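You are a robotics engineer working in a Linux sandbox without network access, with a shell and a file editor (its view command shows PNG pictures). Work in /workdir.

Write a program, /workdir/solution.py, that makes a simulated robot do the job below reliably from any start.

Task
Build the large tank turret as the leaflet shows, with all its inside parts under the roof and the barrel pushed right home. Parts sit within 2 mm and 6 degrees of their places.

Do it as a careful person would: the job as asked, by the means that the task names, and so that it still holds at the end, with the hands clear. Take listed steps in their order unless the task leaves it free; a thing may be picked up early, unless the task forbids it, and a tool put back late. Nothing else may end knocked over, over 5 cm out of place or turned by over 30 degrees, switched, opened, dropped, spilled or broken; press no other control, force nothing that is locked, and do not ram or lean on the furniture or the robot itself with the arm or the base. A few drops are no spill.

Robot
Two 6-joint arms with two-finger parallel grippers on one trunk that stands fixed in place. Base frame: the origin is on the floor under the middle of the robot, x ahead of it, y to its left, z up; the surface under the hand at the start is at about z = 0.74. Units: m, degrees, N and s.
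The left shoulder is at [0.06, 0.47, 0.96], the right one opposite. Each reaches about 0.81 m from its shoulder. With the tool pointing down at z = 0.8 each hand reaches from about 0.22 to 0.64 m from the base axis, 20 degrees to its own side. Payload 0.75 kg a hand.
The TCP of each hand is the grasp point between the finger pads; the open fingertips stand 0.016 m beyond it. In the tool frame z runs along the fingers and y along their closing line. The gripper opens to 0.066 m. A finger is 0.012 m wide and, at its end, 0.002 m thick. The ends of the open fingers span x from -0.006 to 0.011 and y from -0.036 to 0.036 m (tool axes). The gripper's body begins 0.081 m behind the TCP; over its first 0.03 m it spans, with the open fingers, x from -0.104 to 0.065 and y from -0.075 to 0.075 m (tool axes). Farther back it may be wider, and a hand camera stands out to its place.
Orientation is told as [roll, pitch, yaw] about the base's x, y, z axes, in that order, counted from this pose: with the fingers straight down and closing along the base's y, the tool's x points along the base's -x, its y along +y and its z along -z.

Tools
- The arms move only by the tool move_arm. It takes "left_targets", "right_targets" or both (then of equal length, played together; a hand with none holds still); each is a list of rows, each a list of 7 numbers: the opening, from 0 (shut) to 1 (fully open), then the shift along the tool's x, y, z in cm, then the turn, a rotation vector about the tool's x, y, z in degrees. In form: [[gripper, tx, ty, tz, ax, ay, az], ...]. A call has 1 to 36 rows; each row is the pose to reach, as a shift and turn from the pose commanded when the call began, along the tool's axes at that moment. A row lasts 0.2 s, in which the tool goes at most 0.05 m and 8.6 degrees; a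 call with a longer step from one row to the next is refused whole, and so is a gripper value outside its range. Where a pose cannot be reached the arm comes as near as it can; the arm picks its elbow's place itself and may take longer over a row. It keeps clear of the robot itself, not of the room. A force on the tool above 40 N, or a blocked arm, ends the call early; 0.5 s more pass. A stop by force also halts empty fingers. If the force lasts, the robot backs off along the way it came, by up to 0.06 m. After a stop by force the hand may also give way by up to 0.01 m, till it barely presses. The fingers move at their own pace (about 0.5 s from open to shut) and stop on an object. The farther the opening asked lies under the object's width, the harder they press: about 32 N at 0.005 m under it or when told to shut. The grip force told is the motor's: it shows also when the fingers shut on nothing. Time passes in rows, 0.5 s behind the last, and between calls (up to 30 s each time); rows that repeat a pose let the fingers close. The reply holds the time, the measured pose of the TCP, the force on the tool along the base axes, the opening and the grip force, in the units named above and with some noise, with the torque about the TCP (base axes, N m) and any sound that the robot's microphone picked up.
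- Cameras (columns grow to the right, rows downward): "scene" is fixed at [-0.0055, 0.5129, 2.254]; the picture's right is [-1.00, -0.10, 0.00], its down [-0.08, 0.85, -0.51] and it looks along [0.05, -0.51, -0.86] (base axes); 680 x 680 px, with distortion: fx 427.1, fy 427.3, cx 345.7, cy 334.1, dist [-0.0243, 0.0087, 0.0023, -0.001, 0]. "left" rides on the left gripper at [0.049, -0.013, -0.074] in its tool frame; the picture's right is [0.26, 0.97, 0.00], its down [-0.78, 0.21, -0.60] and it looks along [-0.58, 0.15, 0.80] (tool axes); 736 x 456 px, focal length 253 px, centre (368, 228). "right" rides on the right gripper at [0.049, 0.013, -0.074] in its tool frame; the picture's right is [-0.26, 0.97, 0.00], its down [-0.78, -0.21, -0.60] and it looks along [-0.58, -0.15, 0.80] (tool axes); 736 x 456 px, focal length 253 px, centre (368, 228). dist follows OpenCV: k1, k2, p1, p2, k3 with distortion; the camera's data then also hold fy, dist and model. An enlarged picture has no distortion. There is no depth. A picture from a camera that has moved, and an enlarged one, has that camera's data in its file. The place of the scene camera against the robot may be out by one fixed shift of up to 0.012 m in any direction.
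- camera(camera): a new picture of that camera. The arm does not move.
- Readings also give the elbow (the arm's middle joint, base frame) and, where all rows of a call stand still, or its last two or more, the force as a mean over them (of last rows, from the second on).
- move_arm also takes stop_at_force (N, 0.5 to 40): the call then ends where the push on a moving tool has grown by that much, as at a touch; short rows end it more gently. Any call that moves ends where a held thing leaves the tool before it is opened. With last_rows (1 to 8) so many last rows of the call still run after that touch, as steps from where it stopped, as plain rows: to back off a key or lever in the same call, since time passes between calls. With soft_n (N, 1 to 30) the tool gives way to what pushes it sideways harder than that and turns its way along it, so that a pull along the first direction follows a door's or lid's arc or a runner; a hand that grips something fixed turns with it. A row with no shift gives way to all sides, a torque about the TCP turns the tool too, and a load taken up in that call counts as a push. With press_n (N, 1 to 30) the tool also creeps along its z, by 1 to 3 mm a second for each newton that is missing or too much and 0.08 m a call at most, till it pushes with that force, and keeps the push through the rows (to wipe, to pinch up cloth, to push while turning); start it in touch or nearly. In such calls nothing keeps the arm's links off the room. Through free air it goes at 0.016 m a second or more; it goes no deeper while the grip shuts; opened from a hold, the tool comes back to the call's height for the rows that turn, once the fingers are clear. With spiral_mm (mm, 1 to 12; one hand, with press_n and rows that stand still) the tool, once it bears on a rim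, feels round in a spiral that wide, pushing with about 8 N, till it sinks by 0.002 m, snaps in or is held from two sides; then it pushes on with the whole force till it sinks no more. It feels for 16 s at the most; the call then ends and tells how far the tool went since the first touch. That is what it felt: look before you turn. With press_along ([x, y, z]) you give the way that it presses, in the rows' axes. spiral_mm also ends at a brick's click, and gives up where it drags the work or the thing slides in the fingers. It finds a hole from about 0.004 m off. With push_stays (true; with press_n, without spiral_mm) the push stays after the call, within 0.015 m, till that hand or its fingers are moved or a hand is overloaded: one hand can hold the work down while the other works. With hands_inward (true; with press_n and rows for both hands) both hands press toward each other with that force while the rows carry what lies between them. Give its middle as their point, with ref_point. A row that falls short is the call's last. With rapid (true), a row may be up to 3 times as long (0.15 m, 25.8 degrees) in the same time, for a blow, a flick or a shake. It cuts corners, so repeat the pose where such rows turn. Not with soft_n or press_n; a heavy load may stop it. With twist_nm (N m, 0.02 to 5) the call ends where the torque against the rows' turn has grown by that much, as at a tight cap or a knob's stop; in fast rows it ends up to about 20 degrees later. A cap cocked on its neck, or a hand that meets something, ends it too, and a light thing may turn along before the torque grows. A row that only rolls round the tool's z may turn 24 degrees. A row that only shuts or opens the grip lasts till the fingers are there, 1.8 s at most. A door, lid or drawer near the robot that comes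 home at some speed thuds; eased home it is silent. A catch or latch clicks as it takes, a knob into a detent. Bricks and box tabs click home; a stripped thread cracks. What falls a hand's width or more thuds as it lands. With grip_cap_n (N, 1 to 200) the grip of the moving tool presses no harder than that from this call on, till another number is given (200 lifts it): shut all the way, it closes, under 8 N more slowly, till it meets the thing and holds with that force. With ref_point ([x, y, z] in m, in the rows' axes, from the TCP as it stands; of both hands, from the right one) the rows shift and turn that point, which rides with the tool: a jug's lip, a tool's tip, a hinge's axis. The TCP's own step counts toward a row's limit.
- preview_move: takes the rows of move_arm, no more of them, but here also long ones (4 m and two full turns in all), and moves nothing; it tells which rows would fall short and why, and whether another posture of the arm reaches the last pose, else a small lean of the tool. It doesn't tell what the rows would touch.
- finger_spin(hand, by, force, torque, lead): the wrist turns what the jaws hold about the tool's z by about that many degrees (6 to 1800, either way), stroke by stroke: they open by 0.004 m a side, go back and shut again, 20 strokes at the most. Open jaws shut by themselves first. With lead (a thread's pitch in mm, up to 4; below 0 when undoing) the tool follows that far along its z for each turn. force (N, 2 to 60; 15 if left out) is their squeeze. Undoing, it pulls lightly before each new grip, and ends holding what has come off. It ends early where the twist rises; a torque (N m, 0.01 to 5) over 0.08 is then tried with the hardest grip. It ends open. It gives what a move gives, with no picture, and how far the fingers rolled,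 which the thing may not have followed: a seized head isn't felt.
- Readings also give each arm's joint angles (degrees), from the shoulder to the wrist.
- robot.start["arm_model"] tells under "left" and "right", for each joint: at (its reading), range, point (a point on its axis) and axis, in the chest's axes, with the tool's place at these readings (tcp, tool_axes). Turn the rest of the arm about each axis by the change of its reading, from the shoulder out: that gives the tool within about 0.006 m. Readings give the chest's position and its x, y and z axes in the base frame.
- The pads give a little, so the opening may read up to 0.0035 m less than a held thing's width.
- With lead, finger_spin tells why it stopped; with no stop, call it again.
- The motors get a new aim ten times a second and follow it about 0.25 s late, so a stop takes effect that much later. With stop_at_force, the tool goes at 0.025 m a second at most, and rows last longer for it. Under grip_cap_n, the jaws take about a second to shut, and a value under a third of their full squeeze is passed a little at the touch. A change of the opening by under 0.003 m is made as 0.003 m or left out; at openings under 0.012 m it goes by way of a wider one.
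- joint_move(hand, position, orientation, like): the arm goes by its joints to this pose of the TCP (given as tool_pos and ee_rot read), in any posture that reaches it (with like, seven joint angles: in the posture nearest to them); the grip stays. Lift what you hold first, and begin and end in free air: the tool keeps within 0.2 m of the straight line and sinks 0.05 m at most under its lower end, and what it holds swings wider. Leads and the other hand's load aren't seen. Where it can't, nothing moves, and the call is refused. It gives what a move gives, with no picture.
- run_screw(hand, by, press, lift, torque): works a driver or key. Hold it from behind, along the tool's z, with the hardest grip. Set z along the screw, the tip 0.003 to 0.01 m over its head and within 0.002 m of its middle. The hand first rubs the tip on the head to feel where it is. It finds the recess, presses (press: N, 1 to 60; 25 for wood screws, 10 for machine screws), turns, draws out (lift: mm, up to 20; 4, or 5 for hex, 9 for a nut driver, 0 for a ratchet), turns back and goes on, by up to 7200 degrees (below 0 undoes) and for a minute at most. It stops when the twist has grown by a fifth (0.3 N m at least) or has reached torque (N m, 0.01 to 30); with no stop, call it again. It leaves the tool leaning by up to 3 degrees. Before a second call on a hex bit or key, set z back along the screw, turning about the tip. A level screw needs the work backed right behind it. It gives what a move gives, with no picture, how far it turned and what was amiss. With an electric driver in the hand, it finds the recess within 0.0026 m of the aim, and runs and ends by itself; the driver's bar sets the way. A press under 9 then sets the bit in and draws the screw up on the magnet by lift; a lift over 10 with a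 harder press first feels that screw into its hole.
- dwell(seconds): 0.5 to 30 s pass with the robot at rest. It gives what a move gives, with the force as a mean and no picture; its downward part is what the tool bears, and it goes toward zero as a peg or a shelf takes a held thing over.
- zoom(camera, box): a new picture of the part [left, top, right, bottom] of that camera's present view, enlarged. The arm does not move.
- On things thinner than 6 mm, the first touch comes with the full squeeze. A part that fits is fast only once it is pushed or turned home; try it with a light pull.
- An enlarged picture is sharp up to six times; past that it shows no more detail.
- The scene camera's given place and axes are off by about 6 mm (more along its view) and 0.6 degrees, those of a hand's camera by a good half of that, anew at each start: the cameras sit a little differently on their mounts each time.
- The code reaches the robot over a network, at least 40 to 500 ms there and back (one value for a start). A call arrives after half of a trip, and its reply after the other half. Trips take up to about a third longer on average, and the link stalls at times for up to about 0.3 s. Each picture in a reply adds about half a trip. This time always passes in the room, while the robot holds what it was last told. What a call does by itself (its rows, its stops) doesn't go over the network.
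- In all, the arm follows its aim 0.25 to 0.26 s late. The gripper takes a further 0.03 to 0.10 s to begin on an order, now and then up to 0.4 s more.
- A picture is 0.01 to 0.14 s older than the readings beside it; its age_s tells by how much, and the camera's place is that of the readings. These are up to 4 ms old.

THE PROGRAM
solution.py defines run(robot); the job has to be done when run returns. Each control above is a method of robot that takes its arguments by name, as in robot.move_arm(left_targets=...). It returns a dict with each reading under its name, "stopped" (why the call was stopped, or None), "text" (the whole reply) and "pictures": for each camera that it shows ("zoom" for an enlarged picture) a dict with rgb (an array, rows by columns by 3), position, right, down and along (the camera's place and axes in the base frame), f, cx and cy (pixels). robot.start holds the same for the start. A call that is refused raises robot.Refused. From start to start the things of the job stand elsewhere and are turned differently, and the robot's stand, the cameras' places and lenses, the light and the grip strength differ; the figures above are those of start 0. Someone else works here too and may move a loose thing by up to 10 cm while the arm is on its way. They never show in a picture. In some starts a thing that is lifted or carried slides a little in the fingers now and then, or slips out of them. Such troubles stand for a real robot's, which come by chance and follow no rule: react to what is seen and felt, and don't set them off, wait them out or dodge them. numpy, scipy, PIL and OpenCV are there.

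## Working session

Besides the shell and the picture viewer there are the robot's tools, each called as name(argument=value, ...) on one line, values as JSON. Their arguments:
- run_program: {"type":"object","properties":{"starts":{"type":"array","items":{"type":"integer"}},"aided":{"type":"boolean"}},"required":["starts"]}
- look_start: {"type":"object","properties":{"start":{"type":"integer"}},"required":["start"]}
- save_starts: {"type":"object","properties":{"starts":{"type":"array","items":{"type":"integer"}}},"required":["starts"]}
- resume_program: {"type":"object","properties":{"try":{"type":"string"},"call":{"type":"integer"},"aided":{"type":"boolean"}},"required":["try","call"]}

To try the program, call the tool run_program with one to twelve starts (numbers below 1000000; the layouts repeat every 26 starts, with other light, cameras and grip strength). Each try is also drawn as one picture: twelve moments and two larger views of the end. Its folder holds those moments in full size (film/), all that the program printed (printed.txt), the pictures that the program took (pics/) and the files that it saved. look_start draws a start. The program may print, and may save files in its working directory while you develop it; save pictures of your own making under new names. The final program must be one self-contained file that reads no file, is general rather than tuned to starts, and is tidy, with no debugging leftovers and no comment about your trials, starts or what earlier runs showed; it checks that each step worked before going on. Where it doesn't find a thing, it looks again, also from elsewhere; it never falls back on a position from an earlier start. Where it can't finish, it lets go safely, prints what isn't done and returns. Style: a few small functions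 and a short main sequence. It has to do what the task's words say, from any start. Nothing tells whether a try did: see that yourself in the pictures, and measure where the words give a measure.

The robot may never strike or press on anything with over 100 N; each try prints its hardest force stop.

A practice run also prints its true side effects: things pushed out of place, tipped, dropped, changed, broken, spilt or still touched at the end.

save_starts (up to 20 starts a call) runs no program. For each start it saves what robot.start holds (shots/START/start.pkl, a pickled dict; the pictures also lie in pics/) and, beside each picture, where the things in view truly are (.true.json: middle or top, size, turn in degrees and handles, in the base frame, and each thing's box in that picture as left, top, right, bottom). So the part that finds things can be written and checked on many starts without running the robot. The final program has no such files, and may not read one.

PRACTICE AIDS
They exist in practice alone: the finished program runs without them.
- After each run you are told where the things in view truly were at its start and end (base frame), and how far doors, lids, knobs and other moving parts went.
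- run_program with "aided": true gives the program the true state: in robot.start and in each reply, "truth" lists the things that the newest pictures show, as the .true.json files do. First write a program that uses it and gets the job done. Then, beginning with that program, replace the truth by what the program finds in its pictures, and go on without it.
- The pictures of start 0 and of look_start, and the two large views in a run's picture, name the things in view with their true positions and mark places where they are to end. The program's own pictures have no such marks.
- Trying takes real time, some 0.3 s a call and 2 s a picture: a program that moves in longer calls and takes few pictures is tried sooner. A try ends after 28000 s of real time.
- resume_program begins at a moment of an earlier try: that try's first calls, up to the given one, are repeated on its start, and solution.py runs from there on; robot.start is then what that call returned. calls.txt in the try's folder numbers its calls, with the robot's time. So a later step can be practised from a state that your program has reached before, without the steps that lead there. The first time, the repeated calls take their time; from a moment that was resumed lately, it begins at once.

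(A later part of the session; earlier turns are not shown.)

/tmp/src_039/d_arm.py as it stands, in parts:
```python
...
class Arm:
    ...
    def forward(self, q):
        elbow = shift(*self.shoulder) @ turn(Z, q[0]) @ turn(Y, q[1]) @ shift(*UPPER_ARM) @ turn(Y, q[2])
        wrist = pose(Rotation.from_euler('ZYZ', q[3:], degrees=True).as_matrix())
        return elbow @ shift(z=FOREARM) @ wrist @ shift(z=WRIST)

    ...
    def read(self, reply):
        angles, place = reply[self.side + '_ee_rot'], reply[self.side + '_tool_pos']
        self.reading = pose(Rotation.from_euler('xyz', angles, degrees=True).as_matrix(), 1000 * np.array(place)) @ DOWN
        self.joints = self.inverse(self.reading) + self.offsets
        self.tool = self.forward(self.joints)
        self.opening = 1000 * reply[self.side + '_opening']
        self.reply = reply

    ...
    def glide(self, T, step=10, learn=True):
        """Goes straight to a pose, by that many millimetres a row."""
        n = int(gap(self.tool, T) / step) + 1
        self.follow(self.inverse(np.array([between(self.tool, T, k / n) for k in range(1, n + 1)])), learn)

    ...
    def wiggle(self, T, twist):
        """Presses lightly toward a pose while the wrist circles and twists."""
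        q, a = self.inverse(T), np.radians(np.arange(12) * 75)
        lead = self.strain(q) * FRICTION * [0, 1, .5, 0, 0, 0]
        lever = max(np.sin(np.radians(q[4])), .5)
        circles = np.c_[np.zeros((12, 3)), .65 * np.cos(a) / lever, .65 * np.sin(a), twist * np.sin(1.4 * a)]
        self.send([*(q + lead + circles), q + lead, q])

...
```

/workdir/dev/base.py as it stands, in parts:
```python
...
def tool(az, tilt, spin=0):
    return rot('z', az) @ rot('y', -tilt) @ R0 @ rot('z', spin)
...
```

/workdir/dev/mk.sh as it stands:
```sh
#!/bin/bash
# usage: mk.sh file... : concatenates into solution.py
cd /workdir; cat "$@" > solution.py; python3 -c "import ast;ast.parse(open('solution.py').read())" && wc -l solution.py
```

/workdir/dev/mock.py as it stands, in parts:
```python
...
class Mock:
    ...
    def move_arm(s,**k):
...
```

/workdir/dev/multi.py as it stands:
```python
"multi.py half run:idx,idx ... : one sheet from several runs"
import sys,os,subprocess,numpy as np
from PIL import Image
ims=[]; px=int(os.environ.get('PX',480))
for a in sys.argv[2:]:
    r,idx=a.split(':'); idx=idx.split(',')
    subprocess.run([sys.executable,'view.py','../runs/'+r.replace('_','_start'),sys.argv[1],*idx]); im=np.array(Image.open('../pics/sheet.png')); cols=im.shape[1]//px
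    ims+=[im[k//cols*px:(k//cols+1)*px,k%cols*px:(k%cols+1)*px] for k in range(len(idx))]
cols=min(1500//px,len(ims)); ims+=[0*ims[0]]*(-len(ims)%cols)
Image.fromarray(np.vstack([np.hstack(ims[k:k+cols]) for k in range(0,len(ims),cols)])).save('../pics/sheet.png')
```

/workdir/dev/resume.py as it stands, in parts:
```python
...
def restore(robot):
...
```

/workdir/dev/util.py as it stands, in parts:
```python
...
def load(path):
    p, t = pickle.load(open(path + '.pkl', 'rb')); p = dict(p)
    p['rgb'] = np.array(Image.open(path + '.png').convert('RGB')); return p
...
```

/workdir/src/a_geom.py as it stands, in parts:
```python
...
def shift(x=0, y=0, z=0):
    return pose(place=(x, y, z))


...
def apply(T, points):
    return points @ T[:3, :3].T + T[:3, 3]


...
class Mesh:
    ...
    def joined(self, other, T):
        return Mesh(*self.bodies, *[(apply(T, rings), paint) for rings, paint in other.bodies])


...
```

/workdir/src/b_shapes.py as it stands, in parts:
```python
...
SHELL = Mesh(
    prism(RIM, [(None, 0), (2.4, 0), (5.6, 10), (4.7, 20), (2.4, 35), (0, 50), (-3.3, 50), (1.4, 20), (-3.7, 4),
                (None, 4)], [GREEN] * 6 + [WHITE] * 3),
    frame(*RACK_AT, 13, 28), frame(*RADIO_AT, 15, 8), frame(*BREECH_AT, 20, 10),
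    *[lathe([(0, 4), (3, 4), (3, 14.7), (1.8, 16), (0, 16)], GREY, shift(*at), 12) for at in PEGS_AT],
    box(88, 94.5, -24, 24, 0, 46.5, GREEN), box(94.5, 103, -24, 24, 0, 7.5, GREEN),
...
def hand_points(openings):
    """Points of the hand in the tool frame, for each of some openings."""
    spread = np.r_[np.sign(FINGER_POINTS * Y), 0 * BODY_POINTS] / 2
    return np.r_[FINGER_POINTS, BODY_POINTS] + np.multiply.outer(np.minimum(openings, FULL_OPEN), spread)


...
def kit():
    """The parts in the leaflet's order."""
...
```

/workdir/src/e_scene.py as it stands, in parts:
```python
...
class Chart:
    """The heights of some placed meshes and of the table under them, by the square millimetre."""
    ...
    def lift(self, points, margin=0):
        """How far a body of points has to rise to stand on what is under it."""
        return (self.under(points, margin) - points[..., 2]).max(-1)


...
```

View /workdir/runs/040_start86/film.png

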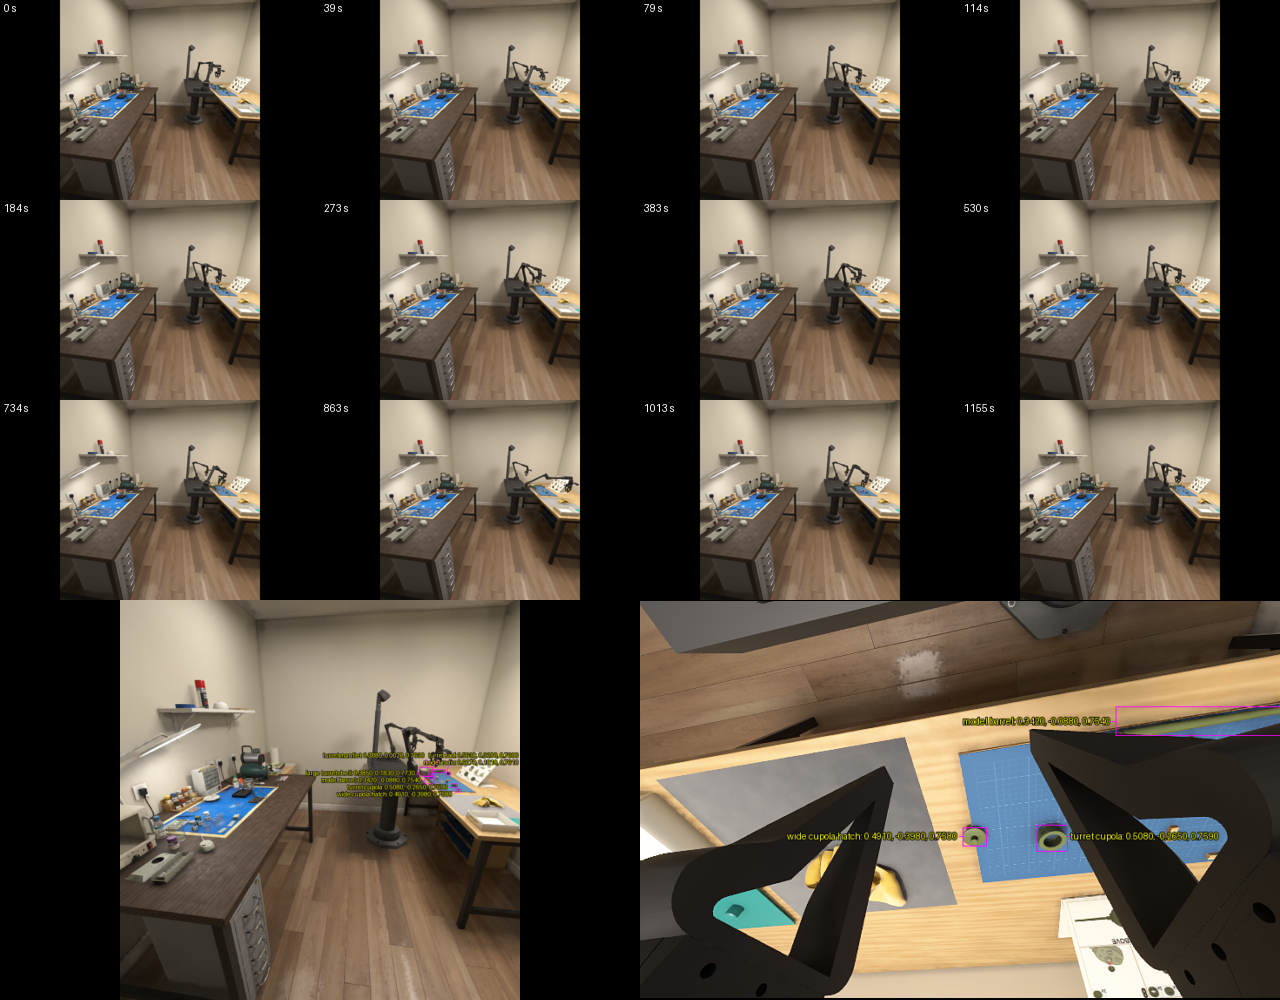

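```bash
cd /workdir/dev && cat > t_dump.py <<'E'
import sys, pickle, numpy as np
np.set_printoptions(legacy='1.25', suppress=True, precision=1, linewidth=220)
d = pickle.load(open(sys.argv[1] + '/log.pkl', 'rb'))
a, b = int(sys.argv[2]), int(sys.argv[3])
n = -1
for w, k in d['log']:
    if w == 'picture': n += 1
    if a <= n <= b:
        if w == 'picture': print('PIC', n, 'call', k['call'])
        elif w == 'sent': print('  sent t', k['time'], 'open', round(k['opening'], 1), 'wrench', np.array(k['wrench']))
        elif w == 'said': print('  said', k['call'], [t for t in k['text'] if 'sound' in t.lower() or 'heard' in t.lower() or 'stopp' in t], k['stopped'])
        elif w == 'truth':
            for t in k:
                if len(sys.argv) > 4 and sys.argv[4] in t['name']: print('  truth', {x: t[x] for x in t if x in ('name', 'middle', 'turn', 'size', 'top')})
        elif w == 'follow': pass
        else: print(' ', w, {x: (v[:3, 3] if getattr(v, 'shape', None) == (4, 4) else v) for x, v in k.items()})
E
python3 t_dump.py ../runs/040_start86 34 38 rack | cut -c1-260; PX=480 python3 multi.py half 040_86:35,36,37,38
```

```text
PIC 34 call 124
  sight {'part': 'rack', 'was': array([465.2,  -2. , 755.3]), 'T': array([465.5,  -1.9, 755.6]), 'score': 0.4274853143185692, 'opening': 24.0}
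  said 125 [] None
  sent t 327.4 open 24.0 wrench [-4.3 -4.  -0.6  0.  -0.1  0. ]
  nudge {'miss': 0.8486504141395377}
  said 126 [] None
  sent t 329.0 open 24.0 wrench [-2.8 -2.6 -1.3  0.1 -0.   0. ]
  push {'lag': 1.350245341031382, 'off': array([-0.1, -0.3, -1.4]), 'force': [-2.8, -2.6, -1.3]}
  said 127 [] None
  sent t 330.6 open 24.0 wrench [ 1.3  1.1  0.1 -0.1  0.1  0. ]
  push {'lag': 1.7326300895673512, 'off': array([-1.5, -1.4, -1.7]), 'force': [1.3, 1.1, 0.1]}
  said 128 [] None
  sent t 332.2 open 24.0 wrench [-0.5 -0.4  0.1  0.1 -0.1 -0.1]
  push {'lag': 1.4097764491018552, 'off': array([-1. , -2.3, -1.4]), 'force': [-0.5, -0.4, 0.1]}
  said 129 [] None
  sent t 333.6 open 31.0 wrench [-5.  -5.7 -0.2  0.1  0.  -0. ]
  said 130 [] None
  sent t 335.7 open 31.0 wrench [ 5.8  7.8 -1.6 -0.1  0.1  0. ]
  said 131 [] None
  sent t 337.7 open 31.0 wrench [ 6.9  8.6  0.3 -0.1  0.1  0. ]
  plan {'part': 'rack', 'total': 10.203382187624559}
  said 132 [] None
  sent t 346.2 open 31.0 wrench [-0.6  0.5 -0.1 -0.  -0.1 -0. ]
  said 133 [] None
  sent t 347.6 open 66.0 wrench [ 2.1 -0.1 -1.1 -0.1 -0.  -0.1]
  said 134 [] None
  sent t 354.1 open 66.0 wrench [-9.7  8.6  0.8  0.  -0.1 -0.1]
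  truth {'name': 'stowage rack', 'size': [0.026, 0.056, 0.03]}
PIC 35 call 135
  pick {'part': 'rack', 'was': array([469.6,   0.9, 748.2]), 'T': array([469.2,  -0.5, 747. ]), 'score': 0.4887094822041524, 'grip': array([ 6.5,  0. , 30.1])}
  said 136 [] None
  sent t 356.9 open 66.0 wrench [ 0.9 -1.4 -1.2 -0.1 -0.1 -0. ]
  nudge {'miss': 0.5153035671424583}
  said 137 [] None
  sent t 358.7 open 66.0 wrench [ 6.9 -7.4 -2.5 -0.1 -0.   0. ]
  nudge {'miss': 1.7800414297548748}
  said 138 [] None
  sent t 360.5 open 66.0 wrench [-8.6  8.3 -0.2 -0.1  0.   0.1]
  nudge {'miss': 0.8882019591549429}
  said 139 [] None
  sent t 361.9 open 54.8 wrench [-6.4  6.4  0.3 -0.1 -0.1  0. ]
  gripped {'opening': 54.800000000000004, 'width': 56.0, 'miss': array([-1.1,  0.4, -0.9])}
  said 140 [] None
  sent t 363.6 open 54.8 wrench [  8.7 -10.1  -1.9   0.1   0.1  -0.1]
  truth {'name': 'stowage rack', 'size': [0.026, 0.056, 0.03]}
PIC 36 call 141
  sight {'part': 'rack', 'was': array([470.1,  -0.2, 763.9]), 'T': array([470. ,   0.5, 764. ]), 'score': 0.42728969296427344, 'opening': 54.800000000000004}
  said 142 [] None
  sent t 366.2 open 54.8 wrench [-0.6  0.2 -0.8 -0.1 -0.   0. ]
  said 143 [] None
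  sent t 373.0 open 54.8 wrench [ 1.6 -1.9 -1.4  0.1  0.   0. ]
  said 144 [] None
  sent t 374.6 open 54.8 wrench [ 0.1  0.4 -0.5  0.1  0.  -0.1]
  truth {'name': 'stowage rack', 'size': [0.026, 0.056, 0.03]}
PIC 37 call 145
  sight {'part': 'rack', 'was': array([400. , 238.4, 807.4]), 'T': array([402.1, 241. , 809.2]), 'score': 0.4597058361898682, 'opening': 54.800000000000004}
  watch {'was': array([381.1, 187.9, 747.5]), 'T': array([381.1, 188.6, 746.5]), 'score': 0.5032520237446192}
  nudge {'miss': 5.177621317853216}
  said 146 [] None
  sent t 382.6 open 54.8 wrench [ 1.6 -0.2 -0.6 -0.1 -0.1 -0. ]
  nudge {'miss': 4.061277144389704}
  said 147 [] None
  sent t 384.8 open 54.8 wrench [-2.4  2.  -2.1 -0.  -0.1 -0.1]
  nudge {'miss': 1.2441472740058452}
  said 148 [] None
  sent t 386.6 open 54.8 wrench [ 4.9 -2.8 -1.6 -0.   0.1 -0.1]
  nudge {'miss': 2.0119776563969785}
  said 149 [] None
  sent t 388.4 open 54.8 wrench [ 2.5 -2.  -1.4  0.   0.  -0. ]
  nudge {'miss': 1.3326215279955063}
  said 150 [] None
  sent t 390.1 open 54.8 wrench [-1.2  0.9 -0.2  0.1  0.   0. ]
  nudge {'miss': 1.5201437134209002}
  said 151 [] None
  sent t 391.9 open 54.8 wrench [-1.5  1.1 -1.1 -0.   0.  -0. ]
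  nudge {'miss': 0.5034338434514891}
  said 152 [] None
  sent t 395.1 open 54.8 wrench [ 0.   1.1 -1.3 -0.   0.   0. ]
  truth {'name': 'stowage rack', 'size': [0.026, 0.056, 0.03]}
PIC 38 call 153
  sight {'part': 'rack', 'was': array([400.6, 239.5, 761. ]), 'T': array([400.6, 239.3, 761. ]), 'score': 0.3810523190900712, 'opening': 54.800000000000004}
  watch {'was': array([381.1, 188.6, 746.5]), 'T': array([380.8, 188.2, 746.5]), 'score': 0.5052473687058893}
  nudge {'miss': 1.259141524265695}
  said 154 [] None
  sent t 397.1 open 54.8 wrench [-0.5  0.7 -0.4 -0.   0.   0. ]
  nudge {'miss': 0.7038043158072393}
  said 155 [] None
  sent t 398.7 open 54.8 wrench [ 1.3 -1.1 -1.2  0.   0.   0. ]
  nudge {'miss': 1.457152629180188}
  said 156 [] None
  sent t 400.5 open 54.8 wrench [-2.2  1.2 -0.6  0.   0.  -0. ]
  nudge {'miss': 1.2499056260517774}
  said 157 [] None
  sent t 402.0 open 54.8 wrench [ 2.6 -1.7 -0.6  0.1  0.   0. ]
  nudge {'miss': 1.197822578670548}
  said 158 [] None
  sent t 403.6 open 54.8 wrench [ 1.9 -0.9 -1.4 -0.  -0.  -0.1]
  nudge {'miss': 1.2459059814651854}
  said 159 [] None
  sent t 405.4 open 54.8 wrench [-0.1  0.4 -0.8 -0.  -0.  -0.1]
  nudge {'miss': 0.6927716715429619}
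  said 160 [] None
  sent t 407.0 open 54.8 wrench [ 3.4 -3.4  0.3 -0.   0.   0.1]
  push {'lag': 6.074618470401788, 'off': array([-1.1,  1.3, -6.1]), 'force': [3.4, -3.4, 0.3]}
  said 161 [] None
  sent t 408.6 open 54.8 wrench [-4.2  3.4  4.  -0.1 -0.1  0.2]
  push {'lag': 5.887797935587514, 'off': array([-1.1,  1. , -5.9]), 'force': [-4.2, 3.4, 4.0]}
  said 162 ['heard: crash', 'stopped in row 11 (left hand): the held thing left the tool; the commanded pose is now the measured one'] stopped in row 11 (left hand): the held thing left the tool; the commanded pose is now the measured one
  trouble {'text': 'the left arm was stopped: stopped in row 11 (left hand): the held thing left the tool; the commanded pose is now the measured one'}
  said 163 [] None
  sent t 412.5 open 0.0 wrench [ 3.1 -2.8 -3.8  0.   0.   0. ]
  said 164 [] None
  sent t 413.9 open 6.0 wrench [ 0.2 -1.8 -4.5  0.1 -0.1 -0. ]
  said 165 [] None
  sent t 415.6 open 6.0 wrench [ 0.3 -0.3 -1.4 -0.1 -0.1 -0. ]
  said 166 [] None
  sent t 420.6 open 6.0 wrench [ 4.2 -1.2  2.  -0.   0.1  0. ]
  said 168 [] None
  sent t 422.9 open 31.0 wrench [ 3.6  1.  -0.5 -0.   0.  -0. ]
  said 170 [] None
  sent t 425.1 open 66.0 wrench [-0.5 -1.5 -0.8  0.  -0.1  0.1]
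  said 171 [] None
  sent t 427.4 open 66.0 wrench [ 4.5 -1.1  1.   0.1  0.1  0. ]
  truth {'name': 'stowage rack', 'size': [0.026, 0.056, 0.03]}Traceback (most recent call last):
  File "/workdir/dev/view.py", line 4, in <module>
    f=sys.argv[1]; half=float(sys.argv[2]); arms,pics,notes,B=load_log(f); ims=[]
                        ~~~~~^^^^^^^^^^^^^
ValueError: could not convert string to float: 'half'
```

```bash
cd /workdir/dev && cat multi.py | head -20; ls ../pics | head -80; python3 - <<'E'
import pickle, glob, numpy as np
for f in sorted(glob.glob('../runs/0[34]*_start*/log.pkl'))[-36:]:
    d = pickle.load(open(f, 'rb'))
    out = []; last = None
    for w, k in d['log']:
        if w == 'picture': last = k
        if w == 'sight' and k['part'] == 'rack':
            s = last['side']; out.append((s[0], round(last['reply'][s + '_opening'] * 1000), last['reply'][s + '_grasp_force']))
    print(f.split('/')[2], sorted(set(out)))
E
```

```text
"multi.py half run:idx,idx ... : one sheet from several runs"
import sys,os,subprocess,numpy as np
from PIL import Image
ims=[]; px=int(os.environ.get('PX',480))
for a in sys.argv[2:]:
    r,idx=a.split(':'); idx=idx.split(',')
    subprocess.run([sys.executable,'view.py','../runs/'+r.replace('_','_start'),sys.argv[1],*idx]); im=np.array(Image.open('../pics/sheet.png')); cols=im.shape[1]//px
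    ims+=[im[k//cols*px:(k//cols+1)*px,k%cols*px:(k%cols+1)*px] for k in range(len(idx))]
cols=min(1500//px,len(ims)); ims+=[0*ims[0]]*(-len(ims)%cols)
Image.fromarray(np.vstack([np.hstack(ims[k:k+cols]) for k in range(0,len(ims),cols)])).save('../pics/sheet.png')
layouts.png
plot.png
rect.png
sheet.png
sheet2.png
038_start59 [('l', 24, 21.7), ('l', 24, 22.1)]
038_start60 [('l', 24, 32.8), ('l', 24, 32.9), ('l', 24, 33.2), ('r', 24, 32.9), ('r', 24, 33.4)]
038_start61 [('l', 24, 33.1), ('l', 24, 33.2), ('l', 24, 33.4), ('r', 24, 32.3), ('r', 24, 33.2)]
038_start62 [('l', 24, 24.5), ('l', 24, 25.0), ('l', 24, 25.8), ('r', 24, 24.7), ('r', 24, 24.9)]
038_start63 [('l', 24, 32.9), ('l', 24, 33.0), ('l', 24, 33.1), ('l', 24, 33.2)]
038_start64 [('l', 24, 32.5), ('l', 24, 32.7), ('l', 24, 32.9), ('l', 24, 33.2)]
038_start65 [('l', 24, 23.2), ('l', 24, 23.7), ('l', 24, 24.3)]
038_start66 [('l', 24, 23.5), ('l', 24, 23.7), ('l', 24, 23.8), ('l', 24, 24.0)]
038_start67 [('l', 24, 23.4), ('l', 24, 23.5), ('l', 24, 24.1), ('l', 24, 24.2)]
038_start68 [('l', 55, 33.0), ('l', 55, 33.1)]
038_start69 [('l', 24, 32.9), ('l', 24, 33.0), ('l', 24, 33.1), ('l', 24, 33.2)]
038_start70 [('l', 24, 32.9), ('l', 24, 33.0), ('l', 24, 33.2), ('l', 24, 33.3)]
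039_start71 [('l', 24, 30.5), ('l', 24, 30.8), ('l', 24, 31.0), ('l', 24, 31.1), ('l', 24, 31.3)]
039_start72 [('l', 24, 32.6), ('l', 24, 32.8), ('l', 24, 33.4)]
039_start73 [('l', 24, 31.9), ('l', 24, 32.9), ('l', 24, 33.2)]
039_start74 [('l', 24, 21.0), ('l', 24, 21.8), ('l', 24, 21.9), ('l', 24, 22.1), ('l', 24, 22.2)]
039_start75 [('l', 24, 32.6), ('l', 24, 32.8), ('l', 24, 33.2), ('l', 24, 33.3)]
039_start76 [('l', 24, 24.5), ('l', 24, 24.8), ('l', 24, 25.1), ('l', 24, 25.2)]
039_start77 [('l', 24, 21.2), ('l', 24, 21.4), ('r', 24, 21.0), ('r', 24, 21.1)]
039_start78 [('l', 24, 20.6), ('l', 24, 20.8)]
039_start79 [('l', 24, 32.8), ('l', 24, 33.1), ('l', 24, 33.6)]
039_start80 [('l', 24, 20.4), ('l', 24, 20.7), ('l', 24, 21.0)]
039_start81 [('l', 24, 28.5), ('l', 24, 28.9), ('l', 24, 29.0)]
039_start82 [('l', 24, 20.6), ('l', 24, 21.0), ('l', 24, 21.4), ('r', 24, 21.1)]
040_start77 [('l', 24, 20.7), ('l', 24, 21.1), ('l', 24, 21.2), ('r', 24, 21.0), ('r', 24, 21.1)]
040_start82 [('l', 24, 21.3), ('r', 24, 20.8), ('r', 24, 21.0)]
040_start83 [('l', 24, 32.9), ('l', 24, 33.2), ('l', 24, 33.4), ('l', 55, 32.5), ('l', 55, 32.7), ('l', 55, 33.0), ('l', 55, 33.1), ('l', 55, 33.2)]
040_start84 [('l', 24, 32.6), ('l', 24, 32.8), ('l', 24, 33.0), ('l', 24, 33.9)]
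040_start85 [('l', 24, 32.8), ('l', 24, 33.2), ('l', 24, 33.5)]
040_start86 [('l', 55, 32.7), ('l', 55, 32.9), ('l', 55, 33.2), ('r', 24, 32.8), ('r', 24, 33.2)]
040_start87 [('l', 24, 32.9), ('l', 24, 33.7), ('r', 24, 32.7)]
040_start88 [('l', 24, 31.7), ('l', 24, 32.1), ('l', 24, 32.4), ('r', 24, 32.0), ('r', 24, 32.1)]
040_start89 [('l', 24, 33.0), ('l', 24, 33.1), ('l', 24, 33.2), ('l', 24, 33.5)]
040_start90 [('l', 24, 31.9), ('l', 24, 32.1), ('l', 24, 32.2), ('l', 24, 32.4), ('l', 24, 32.8)]
040_start91 [('l', 24, 33.0), ('l', 24, 33.1), ('l', 24, 33.4)]
040_start92 [('l', 24, 32.8), ('l', 24, 32.9), ('l', 24, 33.2), ('l', 24, 33.4), ('l', 24, 33.5)]
```

```bash
cd /workdir/dev && PX=480 python3 multi.py 70 040_86:35,36,37,38; python3 - <<'E'
import pickle, glob, numpy as np
# all rack insertions: width, force, number of wiggles
for f in sorted(glob.glob('../runs/0*_start*/log.pkl')):
    try: d = pickle.load(open(f, 'rb'))
    except Exception: continue
    cur = None; last = None; rec = []
    for w, k in d['log']:
        if w == 'picture': last = k
        if w == 'part': cur = k['part']
        if cur == 'rack':
            if w == 'sight' and last: s = last['side']; st = (round(last['reply'][s + '_opening'] * 1000), last['reply'][s + '_grasp_force'])
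            if w == 'wiggle': rec.append('w')
            if w == 'insert': rec.append((st, round(k['short'], 1)))
    if 'w' in rec or any(r != 'w' and r[0][0] > 40 for r in rec): print(f.split('/')[2], rec)
E
```

```text
Traceback (most recent call last):
  File "<stdin>", line 7, in <module>
TypeError: list indices must be integers or slices, not str
```

View /workdir/pics/sheet.png

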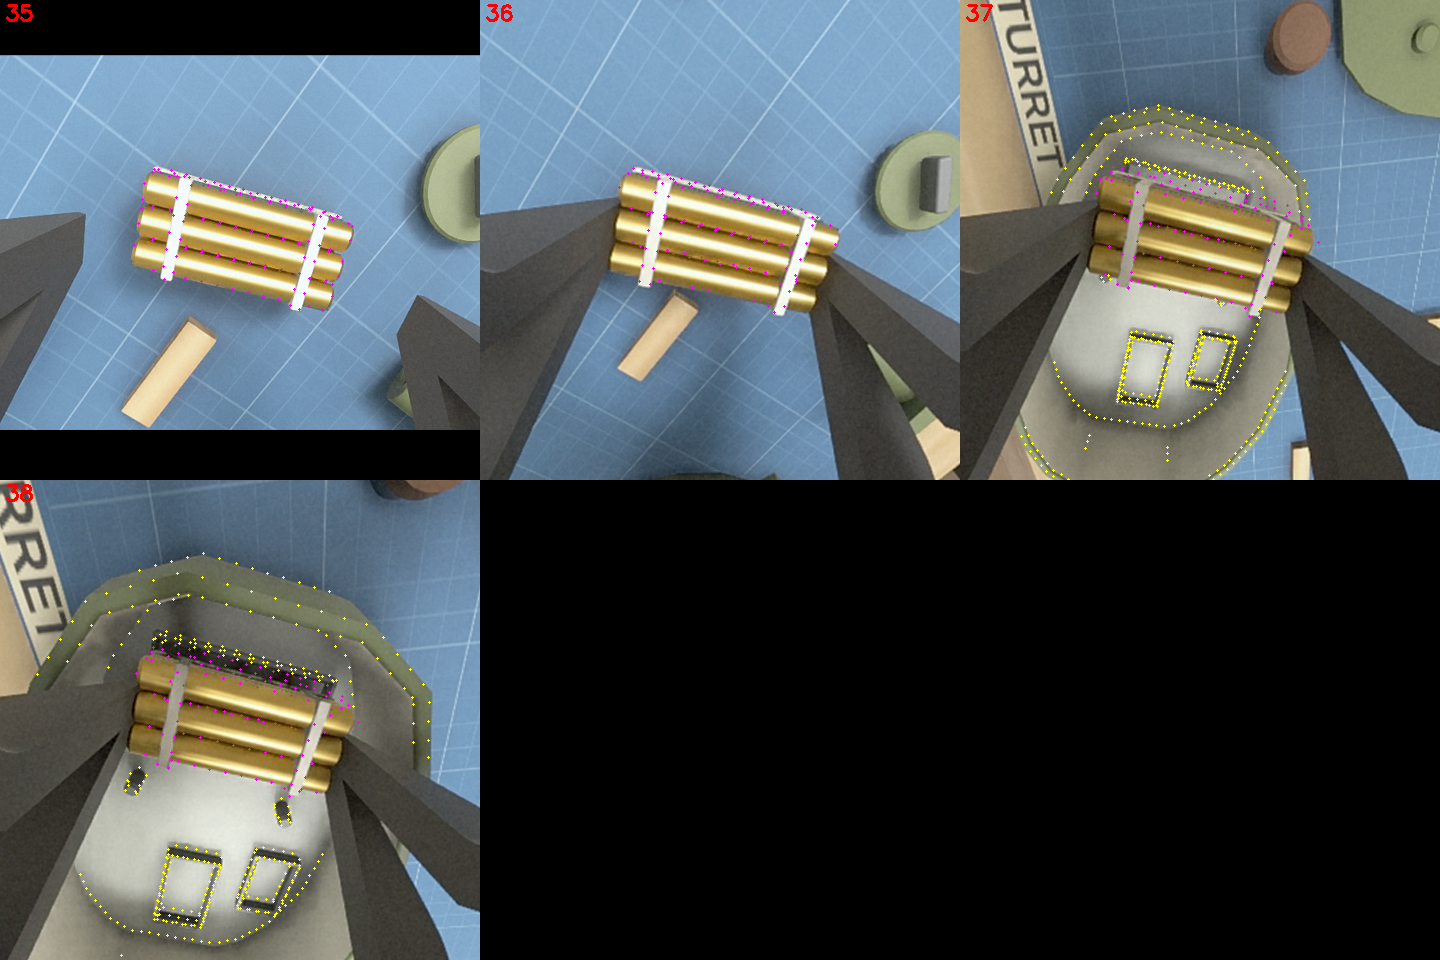

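```bash
cd /workdir/dev && python3 - <<'E'
import pickle, glob, numpy as np
# all rack insertions: width, force, number of wiggles
tot = {}
for f in sorted(glob.glob('../runs/0*_start*/log.pkl')):
    try:
        d = pickle.load(open(f, 'rb')); d['log']
    except Exception: continue
    cur = None; last = None; rec = []
    for w, k in d['log']:
        if w == 'picture': last = k
        if w == 'part': cur = k['part']
        if cur == 'rack':
            if w == 'sight' and last: s = last['side']; st = (round(last['reply'][s + '_opening'] * 1000), last['reply'][s + '_grasp_force'])
            if w == 'wiggle': rec.append('w')
            if w == 'insert': rec.append((st, round(k['short'], 1)))
    tot[bool(rec)] = tot.get(bool(rec), 0) + 1
    if 'w' in rec or any(r != 'w' and r[0][0] > 40 for r in rec): print(f.split('/')[2], rec)
print(tot)
E
ls ../runs | head -8; ls ../runs/00[123]*/ ../runs/001*/pics | head -60; grep -rhi "cast\b\|brittle\|fragile" ../start0/pics/*.json ../shots/*/pics/*.json 2>/dev/null | head -3 | cut -c1-300
```

```text
028_start5 ['w', 'w', 'w', ((24, 33.3), np.float64(0.7))]
031_start13 ['w', ((24, 30.8), np.float64(-0.6))]
031_start19 ['w', ((24, 22.8), np.float64(-0.4))]
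031_start6 ['w', ((24, 33.0), np.float64(-0.1))]
033_start0 ['w', 'w', 'w', ((55, 31.5), np.float64(5.8)), 'w', 'w', 'w', ((55, 32.6), np.float64(5.8)), 'w', 'w', 'w', 'w', ((55, 32.4), np.float64(5.7)), 'w', 'w', 'w', ((55, 32.1), np.float64(5.8)), 'w', 'w', 'w', ((55, 31.8), np.float64(5.6)), 'w', 'w', 'w', ((55, 32.5), np.float64(5.8)), 'w', ((24, 31.7), np.float64(-0.2))]
033_start1 ['w', ((24, 32.9), np.float64(-0.7))]
033_start11 ['w', ((24, 32.8), np.float64(-0.4))]
033_start12 [((55, 32.6), np.float64(-0.0))]
033_start4 ['w', 'w', ((24, 22.1), np.float64(1.1))]
033_start8 ['w', ((55, 33.0), np.float64(-0.6))]
033_start9 ['w', ((55, 32.1), np.float64(0.7))]
034_start12 ['w', 'w', ((24, 33.2), np.float64(0.5))]
034_start16 ['w', ((55, 33.2), np.float64(-0.2))]
034_start22 ['w', ((24, 32.8), np.float64(-0.4))]
035_start27 ['w', ((24, 32.9), np.float64(-0.0))]
035_start33 ['w', 'w', 'w', 'w', ((24, 33.0), np.float64(1.2))]
035_start35 ['w', 'w', 'w', 'w', ((24, 33.0), np.float64(0.8))]
035_start39 ['w', 'w', ((24, 27.2), np.float64(0.2))]
035_start48 ['w', ((24, 31.8), np.float64(-0.5))]
036_start37 ['w', ((24, 32.8), np.float64(0.1))]
036_start42 [((55, 32.9), np.float64(0.0))]
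036_start43 ['w', ((24, 25.2), np.float64(-0.1))]
037_start40 ['w', ((24, 23.9), np.float64(-0.2))]
037_start41 ['w', ((24, 32.7), np.float64(-0.3))]
037_start46 ['w', ((24, 33.0), np.float64(0.4))]
037_start51 ['w', ((24, 20.3), np.float64(-0.8))]
037_start52 ['w', ((24, 33.4), np.float64(-0.5))]
037_start54 ['w', ((24, 25.5), np.float64(-0.3))]
038_start59 ['w', ((24, 21.7), np.float64(0.0))]
038_start65 ['w', ((24, 23.2), np.float64(0.0))]
038_start67 ['w', ((24, 23.4), np.float64(0.2))]
038_start68 ['w', ((55, 33.0), np.float64(-0.0))]
038_start69 ['w', ((24, 33.2), np.float64(-1.4))]
038_start70 ['w', ((24, 33.3), np.float64(-0.4))]
039_start73 ['w', ((24, 31.9), np.float64(-0.6))]
039_start78 ['w', ((24, 20.8), np.float64(-0.3))]
039_start80 ['w', ((24, 21.0), np.float64(-0.9))]
039_start81 ['w', ((24, 28.5), np.float64(-0.3))]
039_start82 ['w', ((24, 20.6), np.float64(0.2))]
040_start82 ['w', ((24, 21.3), np.float64(-0.9))]
040_start91 ['w', ((24, 33.1), np.float64(0.8))]
{False: 16, True: 106}
003_start0
004_start0
005_start0
006_start10
007_start10
008_start10
009_start10
010_start10
../runs/003_start0/:
board.png
calls.txt
film
film.png
leaf.png
lleaf.png
pics
printed.txt
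rleaf.png
shell.png
solution.pyls: cannot access '../runs/001*/pics': No such file or directory
```

View /workdir/runs/003_start0/leaf.png

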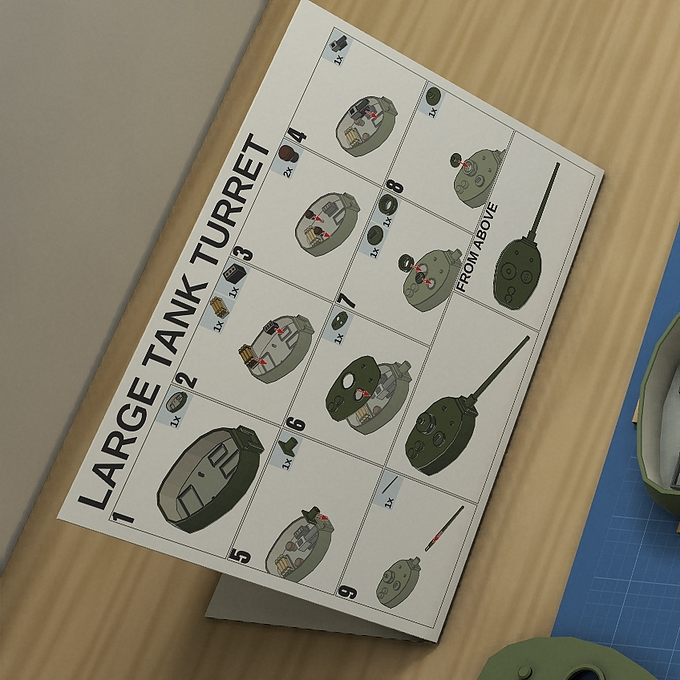

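```bash
cd /workdir/dev && cat resume.py; ls x_*.py; grep -n "def restore" -A28 *.py | head -60
```

```text
"resume.py run name xfile : builds a solution that restores the state saved before part `name` (seat2 for the second seat)"
import sys,pickle,base64,glob,os
run,name,x=sys.argv[1:4]
L=pickle.load(open(f'/workdir/runs/{run}/log.pkl','rb'))
S=[k for w,k in L['log'] if w=='state' and k['name']==name.rstrip('2')][-1 if name.endswith('2') else 0]
code=f'''

import base64
STATE = pickle.loads(base64.b64decode({base64.b64encode(pickle.dumps(S))!r}))
FIRST = pickle.loads(base64.b64decode({base64.b64encode(pickle.dumps({s:{k:v for k,v in d.items() if k!='rgb'} for s,d in L['start']['pictures'].items()}))!r}))


def restore(robot):
    robot.start = dict(robot.start, pictures={{s: dict(d, rgb=np.zeros((456, 736, 3), 'u1')) for s, d in FIRST.items()}})
    spy = Spy(robot); spy.calls = STATE['call']; bench = Bench(spy)
    for a, v in zip(bench.arms, STATE['arms']):
        vars(a).update(v)
    bench.scene = Scene(STATE['board'], bench.parts); bench.busy = bench.arms[STATE['busy']]
    if STATE['site'] is not None: bench.reserved = [(SITE, STATE['site'])]
    for p, T, loose in zip(bench.parts, STATE['poses'], STATE['loose']):
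        p.pose = T
        if not loose:
            rel = inv(bench.turret.pose) @ T
            bench.turret.mesh = bench.turret.mesh.joined(p.mesh, min(p.places, key=lambda P: gap(P, rel))); bench.scene.parts.remove(p)
    bench.last_seen = bench.turret.pose; bench.rounds = 1
    return bench
'''
open('/tmp/restore.py','w').write(code)
os.system(f'/workdir/dev/mk.sh src/*.py dev/logger.py /tmp/restore.py dev/{x}.py'); print('call',S['call'])
x_barrel.py
x_build.py
x_ctl.py
x_hard.py
x_ins.py
x_joint.py
x_map.py
x_prev.py
x_search.py
x_survey.py
resume.py:13:def restore(robot):
resume.py-14-    robot.start = dict(robot.start, pictures={{s: dict(d, rgb=np.zeros((456, 736, 3), 'u1')) for s, d in FIRST.items()}})
resume.py-15-    spy = Spy(robot); spy.calls = STATE['call']; bench = Bench(spy)
resume.py-16-    for a, v in zip(bench.arms, STATE['arms']):
resume.py-17-        vars(a).update(v)
resume.py-18-    bench.scene = Scene(STATE['board'], bench.parts); bench.busy = bench.arms[STATE['busy']]
resume.py-19-    if STATE['site'] is not None: bench.reserved = [(SITE, STATE['site'])]
resume.py-20-    for p, T, loose in zip(bench.parts, STATE['poses'], STATE['loose']):
resume.py-21-        p.pose = T
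resume.py-22-        if not loose:
resume.py-23-            rel = inv(bench.turret.pose) @ T
resume.py-24-            bench.turret.mesh = bench.turret.mesh.joined(p.mesh, min(p.places, key=lambda P: gap(P, rel))); bench.scene.parts.remove(p)
resume.py-25-    bench.last_seen = bench.turret.pose; bench.rounds = 1
resume.py-26-    return bench
resume.py-27-'''
resume.py-28-open('/tmp/restore.py','w').write(code)
resume.py-29-os.system(f'/workdir/dev/mk.sh src/*.py dev/logger.py /tmp/restore.py dev/{x}.py'); print('call',S['call'])
```

```bash
cd /workdir/dev && python3 - <<'E'
import pickle, numpy as np
L = pickle.load(open('../runs/040_start86/log.pkl', 'rb'))['log']
i = [n for n, (w, k) in enumerate(L) if w == 'said' and k['call'] == 161][0]
sent = [k for w, k in L[i:i+4] if w == 'sent'][0]; push = [k for w, k in L[i:i+5] if w == 'push'][0]; fol = [k for w, k in L[:i+4] if w == 'follow'][-1]
aim = fol['aim']
open('x_break.py', 'w').write(f'''

CAP, MODE = None, 'wiggle'


def run(robot):
    bench = restore(robot); arm = bench.arms[0]
    arm.read(robot.start); arm.grip = 0
    arm.command = arm.forward(np.array({sent['command'].tolist()}) - arm.offsets); arm.sag = np.array({fol['sag'].tolist()})
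    T = arm.forward(np.array({aim.tolist()}))
    T[:3, 3] = arm.tool[:3, 3] + np.array({push['off'].tolist()})
    if CAP:
        r = robot.move_arm(left_targets=[[0] * 7] * 4, grip_cap_n=CAP); print('cap', r['left_grasp_force'], r['left_opening'])
    def show():
        r = arm.reply; print(r['time_s'], 'short', (arm.tool - T)[:3, 3], r['left_wrist_force'], r['left_ft_torque'], r['left_grasp_force'], r['left_opening'], [l for l in r['text'].split('\\n') if 'heard' in l])
    try:
        show()
        for k in range(6):
            if MODE == 'wiggle': arm.wiggle(shift(z=arm.tool[2, 3] - T[2, 3] - 2) @ T, 2); show()
            else: arm.glide(shift(z=-6 * k) @ T, 3, learn=False); show()
    except Trouble as t:
        print(t); show()
''')
E
cd /workdir && python3 dev/resume.py 040_start86 rack x_break
```

```text
1662 solution.py
call 106
```

resume_program(try="040_start86", call=161)

```text
start 86: the program ran to its end; ended at 416 s after 2 calls; force stops 0; side effects: cast rack broken; picture: runs/041_start86/film.png
truly, at the start (base frame, m): model breech middle [0.42, 0.387, 0.766], turned 140.0 degrees; model radio middle [0.627, 0.181, 0.761], turned -68.0 degrees; stowage rack middle [0.573, -0.143, 0.763], turned -50.0 degrees; round turret seat middle [0.485, -0.161, 0.761], turned 150.0 degrees; round turret seat middle [0.438, 0.185, 0.761], turned -100.0 degrees; turret roof middle [0.563, 0.328, 0.76], turned -173.0 degrees; turret cupola middle [0.508, -0.265, 0.759], turned 101.0 degrees; wide cupola hatch middle [0.491, -0.398, 0.758], turned 167.0 degrees; small roof hatch middle [0.427, -0.054, 0.757], turned -42.0 degrees; turret mantlet middle [0.388, 0.002, 0.763], turned 1.0 degrees; model barrel middle [0.342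, -0.089, 0.754], turned 90.0 degrees; turret project board middle [0.485, 0.0, 0.752], turned -90.0 degrees; large turret shell middle [0.54, 0.049, 0.773], turned -90.0 degrees
truly, at the end (base frame, m): model breech middle [0.42, 0.387, 0.766], turned 140.0 degrees; model radio middle [0.627, 0.181, 0.761], turned -68.0 degrees; round turret seat middle [0.485, -0.161, 0.761], turned 150.0 degrees; round turret seat middle [0.455, 0.299, 0.761], turned -105.0 degrees; turret roof middle [0.563, 0.328, 0.76], turned -173.0 degrees; turret cupola middle [0.508, -0.265, 0.759], turned 101.0 degrees; wide cupola hatch middle [0.491, -0.398, 0.758], turned 167.0 degrees; small roof hatch middle [0.427, -0.054, 0.757], turned -42.0 degrees; turret mantlet middle [0.388, 0.002, 0.763], turned 1.0 degrees; model barrel middle [0.342, -0.088, 0.754], turned 90.0 degrees; large turret shell middle [0.386, 0.182, 0.773], turned -109.0 degrees; turret project board middle [0.485, 0.0, 0.752], turned -90.0 degrees
408.6 short [ 1.1 -1.   5.9] [-4.5, 2.9, 4.2] [-0.14, -0.18, 0.16] 32.7 0.0548 []
412.3 short [1.8 0.4 4.9] [-2.6, 3.3, 0.7] [-0.01, -0.41, -0.16] 32.3 0.0548 []
the left arm was stopped: stopped in row 10 (left hand): the held thing left the tool; the commanded pose is now the measured one
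415.6 short [ 2.3 -1.5  2. ] [1.3, -0.7, -0.4] [-0.02, 0.09, 0.07] 25.7 0.0 ['heard: crash']
```

```bash
cd /workdir && sed -i "s/^CAP, MODE = .*/CAP, MODE = 18, 'wiggle'/" dev/x_break.py && python3 dev/resume.py 040_start86 rack x_break
```

```text
1662 solution.py
call 106
```

resume_program(try="040_start86", call=161)

```text
start 86: the program ran to its end; ended at 431 s after 7 calls; force stops 0; side effects: cast rack is still touched; cast shell is still touched; picture: runs/042_start86/film.png
truly, at the start (base frame, m): model breech middle [0.42, 0.387, 0.766], turned 140.0 degrees; model radio middle [0.627, 0.181, 0.761], turned -68.0 degrees; stowage rack middle [0.573, -0.143, 0.763], turned -50.0 degrees; round turret seat middle [0.485, -0.161, 0.761], turned 150.0 degrees; round turret seat middle [0.438, 0.185, 0.761], turned -100.0 degrees; turret roof middle [0.563, 0.328, 0.76], turned -173.0 degrees; turret cupola middle [0.508, -0.265, 0.759], turned 101.0 degrees; wide cupola hatch middle [0.491, -0.398, 0.758], turned 167.0 degrees; small roof hatch middle [0.427, -0.054, 0.757], turned -42.0 degrees; turret mantlet middle [0.388, 0.002, 0.763], turned 1.0 degrees; model barrel middle [0.342, -0.089, 0.754], turned 90.0 degrees; turret project board middle [0.485, 0.0, 0.752], turned -90.0 degrees; large turret shell middle [0.54, 0.049, 0.773], turned -90.0 degrees
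truly, at the end (base frame, m): model radio middle [0.627, 0.181, 0.761], turned -68.0 degrees; stowage rack middle [0.407, 0.239, 0.771], turned 69.0 degrees; round turret seat middle [0.455, 0.299, 0.761], turned -105.0 degrees; turret roof middle [0.563, 0.328, 0.76], turned -173.0 degrees; turret cupola middle [0.508, -0.265, 0.759], turned 101.0 degrees; wide cupola hatch middle [0.491, -0.398, 0.758], turned 167.0 degrees; small roof hatch middle [0.427, -0.054, 0.757], turned -42.0 degrees; turret mantlet middle [0.388, 0.002, 0.763], turned 1.0 degrees; model barrel middle [0.342, -0.088, 0.754], turned 90.0 degrees; large turret shell middle [0.387, 0.182, 0.773], turned -109.0 degrees; turret project board middle [0.485, 0.0, 0.752], turned -90.0 degrees
cap 17.8 0.0551
408.6 short [ 1.1 -1.   5.9] [-4.5, 2.9, 4.2] [-0.14, -0.18, 0.16] 32.7 0.0548 []
413.8 short [1.  0.7 5.3] [-3.4, 1.6, 0.0] [0.0, -0.2, -0.19] 17.2 0.0551 []
417.2 short [2.  0.2 4.9] [1.2, -0.1, 0.9] [0.04, -0.35, -0.18] 17.2 0.0551 []
420.6 short [2.2 0.1 4.7] [-1.2, 2.2, 1.5] [0.02, -0.46, -0.2] 17.5 0.0551 []
424.0 short [2.2 0.1 4.8] [0.5, 0.2, 1.5] [0.13, -0.33, -0.25] 17.0 0.0551 []
427.4 short [2.5 0.4 4.6] [0.3, 0.9, 1.5] [0.03, -0.45, -0.14] 17.2 0.0551 []
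430.8 short [3.  0.3 4.6] [2.4, 1.0, 1.7] [0.11, -0.35, -0.21] 17.2 0.0551 []
```

```bash
cd /workdir/dev && sed -n 1,40p env.py; cat > t_clear.py <<'E'
from env import *
import glob, collections
parts = kit(); names = [p.name for p in parts]
turret = SHELL; tur = {}
for p in parts[1:]:
    tur.setdefault(p.name, turret); turret = turret.joined(p.mesh, p.places[0])
stat = collections.defaultdict(list)
for f in sorted(glob.glob('../runs/0[34]*_start*/log.pkl')):
    try:
        L = pickle.load(open(f, 'rb'))['log']
    except Exception: continue
    if int(f.split('/')[2][:3]) < 33: continue
    pick = None; n = 0
    for w, k in L:
        if w == 'pick': pick = k; n = 0
        if w == 'gripped': width = k['width']
        if w == 'wiggle': n += 1
        if w == 'insert':
            p = parts[names.index(k['part'])]
            if p.name in ('rack', 'radio', 'breech', 'mantlet'):
                chart = Chart(-100, [(tur[p.name], shift(400, 0, 0))])
                g = pick['grip']; res = []
                for place in p.places:
                    pts = apply(shift(400) @ place @ g, hand_points(width))
                    res.append(max([m for m in range(-3, 12) if chart.lift(pts, m) < 0], default=-4))
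                stat[p.name, width, int(round(np.degrees(np.arccos(min(1, -g[2, 2]))))), max(res)].append((n, round(k['short'], 1)))
            n = 0
for key in sorted(stat):
    v = np.array(stat[key]); print(key, len(v), 'wiggles', v[:, 0].mean().round(1), 'short max', v[:, 1].max(), 'fails', (v[:, 1] > 2.2).sum())
E
python3 t_clear.py
```

```text
import sys,os,pickle,glob,time,json; sys.path.insert(0,'/workdir/dev')
for f in sorted(glob.glob('/workdir/src/*.py')): exec(compile(open(f).read(),f,'exec'))
from PIL import Image
from layouts import SHORT
np.set_printoptions(suppress=True,precision=2,linewidth=200)
class R_: pass
def load_survey(f):
    L=pickle.load(open(f,'rb')); r=R_(); r.start=L['start']; arms=[Arm(r,s) for s in ('left','right')]; pics=[]; T={}
    for s,reply,v in L['views']:
        a=arms[s=='right']; a.read(reply); pics.append(Picture(a,v['pictures'][s]))
        t=v['truth']
        for x in t['things'] if isinstance(t,dict) else t: T[SHORT.get(x['name'],x['name']),tuple(x['centre'])]=x
    return arms,pics,[(k[0],x) for k,x in T.items()]
def plan_view(p,B,xr=(260,-220),yr=(500,-500),res=1,z=0):
    P=np.stack([*np.meshgrid(np.arange(xr[0],xr[1],-res),np.arange(yr[0],yr[1],-res),indexing='ij')],-1); P=apply(B,np.dstack([P,0*P[...,0]+z]))
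    uv=p.project(P); return sample(p.rgb,uv), sample(p.clear,uv)*unit(p.camera[:3,3]-P)[...,2]
def overlay(p,items,scale=1,crop=None,gamma=.7):
    im=cv2.resize((255*(p.rgb/255)**gamma).astype('u1'),None,fx=scale,fy=scale,interpolation=cv2.INTER_AREA if scale<1 else cv2.INTER_CUBIC)
    for mesh,T,*o in items:
        P=p.contour(mesh,T,500,*o)[0]
        for u,v in (p.project(P)*scale).astype(int): im[v,u]=(255,0,255)
    return im
def tile(ims,cols,out='/workdir/pics/sheet.png'):
    ims=list(ims)
    while len(ims)%cols: ims.append(0*ims[0])
    Image.fromarray(np.vstack([np.hstack(ims[k:k+cols]) for k in range(0,len(ims),cols)])).save(out)
def calibrated(f):
    arms,pics,T=load_survey(f); B,cal=pickle.load(open('/workdir/dev/cal.pkl','rb'))[f]
    for a,c in zip(arms,cal): a.offsets,a.mount,a.balance=c
    for p in pics: p.locate()
    return arms,pics,T,B
NAME={'small':'small hatch','wide':'wide hatch'}
def truth_pose(part,x):
    "pose from the truth, for upright parts"
    R=turn(Z,x['yaw'])@(part.rests[0] if part.name=='barrel' or (part.name=='mantlet' and x['tilt']>8) else np.eye(4))
    return shift(*np.array(x['centre'])*1000)@R@shift(*-part.mesh.middle)
def load_log(f):
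    "arms, pictures, notes, truths of a logged run"
    L=pickle.load(open(f if f.endswith('.pkl') else f+'/log.pkl','rb')); r=R_(); r.start=L['start']; arms=[Arm(r,s) for s in ('left','right')]
    B=None
('breech', np.int64(24), 0, 11) 62 wiggles 0.5 short max 2.0 fails 0
('breech', np.int64(24), 8, 11) 18 wiggles 0.2 short max 0.4 fails 0
('breech', np.int64(24), 16, 11) 10 wiggles 2.0 short max 2.4 fails 1
('breech', np.int64(24), 34, 10) 4 wiggles 0.2 short max 0.4 fails 0
('mantlet', np.int64(22), 0, 4) 61 wiggles 1.2 short max 0.8 fails 0
('mantlet', np.int64(22), 8, 3) 7 wiggles 1.4 short max 0.9 fails 0
('mantlet', np.int64(22), 8, 5) 21 wiggles 2.0 short max 18.6 fails 1
('mantlet', np.int64(22), 20, 2) 3 wiggles 0.7 short max 0.2 fails 0
('mantlet', np.int64(22), 34, 5) 1 wiggles 1.0 short max -0.6 fails 0
('rack', np.float64(25.5), 0, 4) 42 wiggles 0.4 short max 1.2 fails 0
('rack', np.float64(25.5), 8, 4) 38 wiggles 0.5 short max 1.1 fails 0
('rack', np.float64(25.5), 16, 4) 9 wiggles 0.4 short max 0.5 fails 0
('rack', np.float64(56.0), 16, 2) 7 wiggles 2.9 short max 5.8 fails 6
('rack', np.float64(56.0), 25, 2) 4 wiggles 0.8 short max 0.7 fails 0
('rack', np.float64(56.0), 25, 4) 1 wiggles 0.0 short max -0.0 fails 0
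('radio', np.int64(30), 0, 1) 1 wiggles 1.0 short max -1.2 fails 0
('radio', np.int64(30), 8, 1) 2 wiggles 2.0 short max 0.9 fails 0
('radio', np.int64(30), 8, 4) 15 wiggles 1.1 short max 4.7 fails 1
('radio', np.int64(30), 16, 4) 24 wiggles 0.8 short max 1.2 fails 0
('radio', np.int64(30), 16, 7) 58 wiggles 1.3 short max 5.0 fails 9
('radio', np.int64(30), 25, 7) 3 wiggles 0.7 short max 0.5 fails 0
('radio', np.int64(30), 25, 8) 1 wiggles 1.0 short max -0.5 fails 0
```

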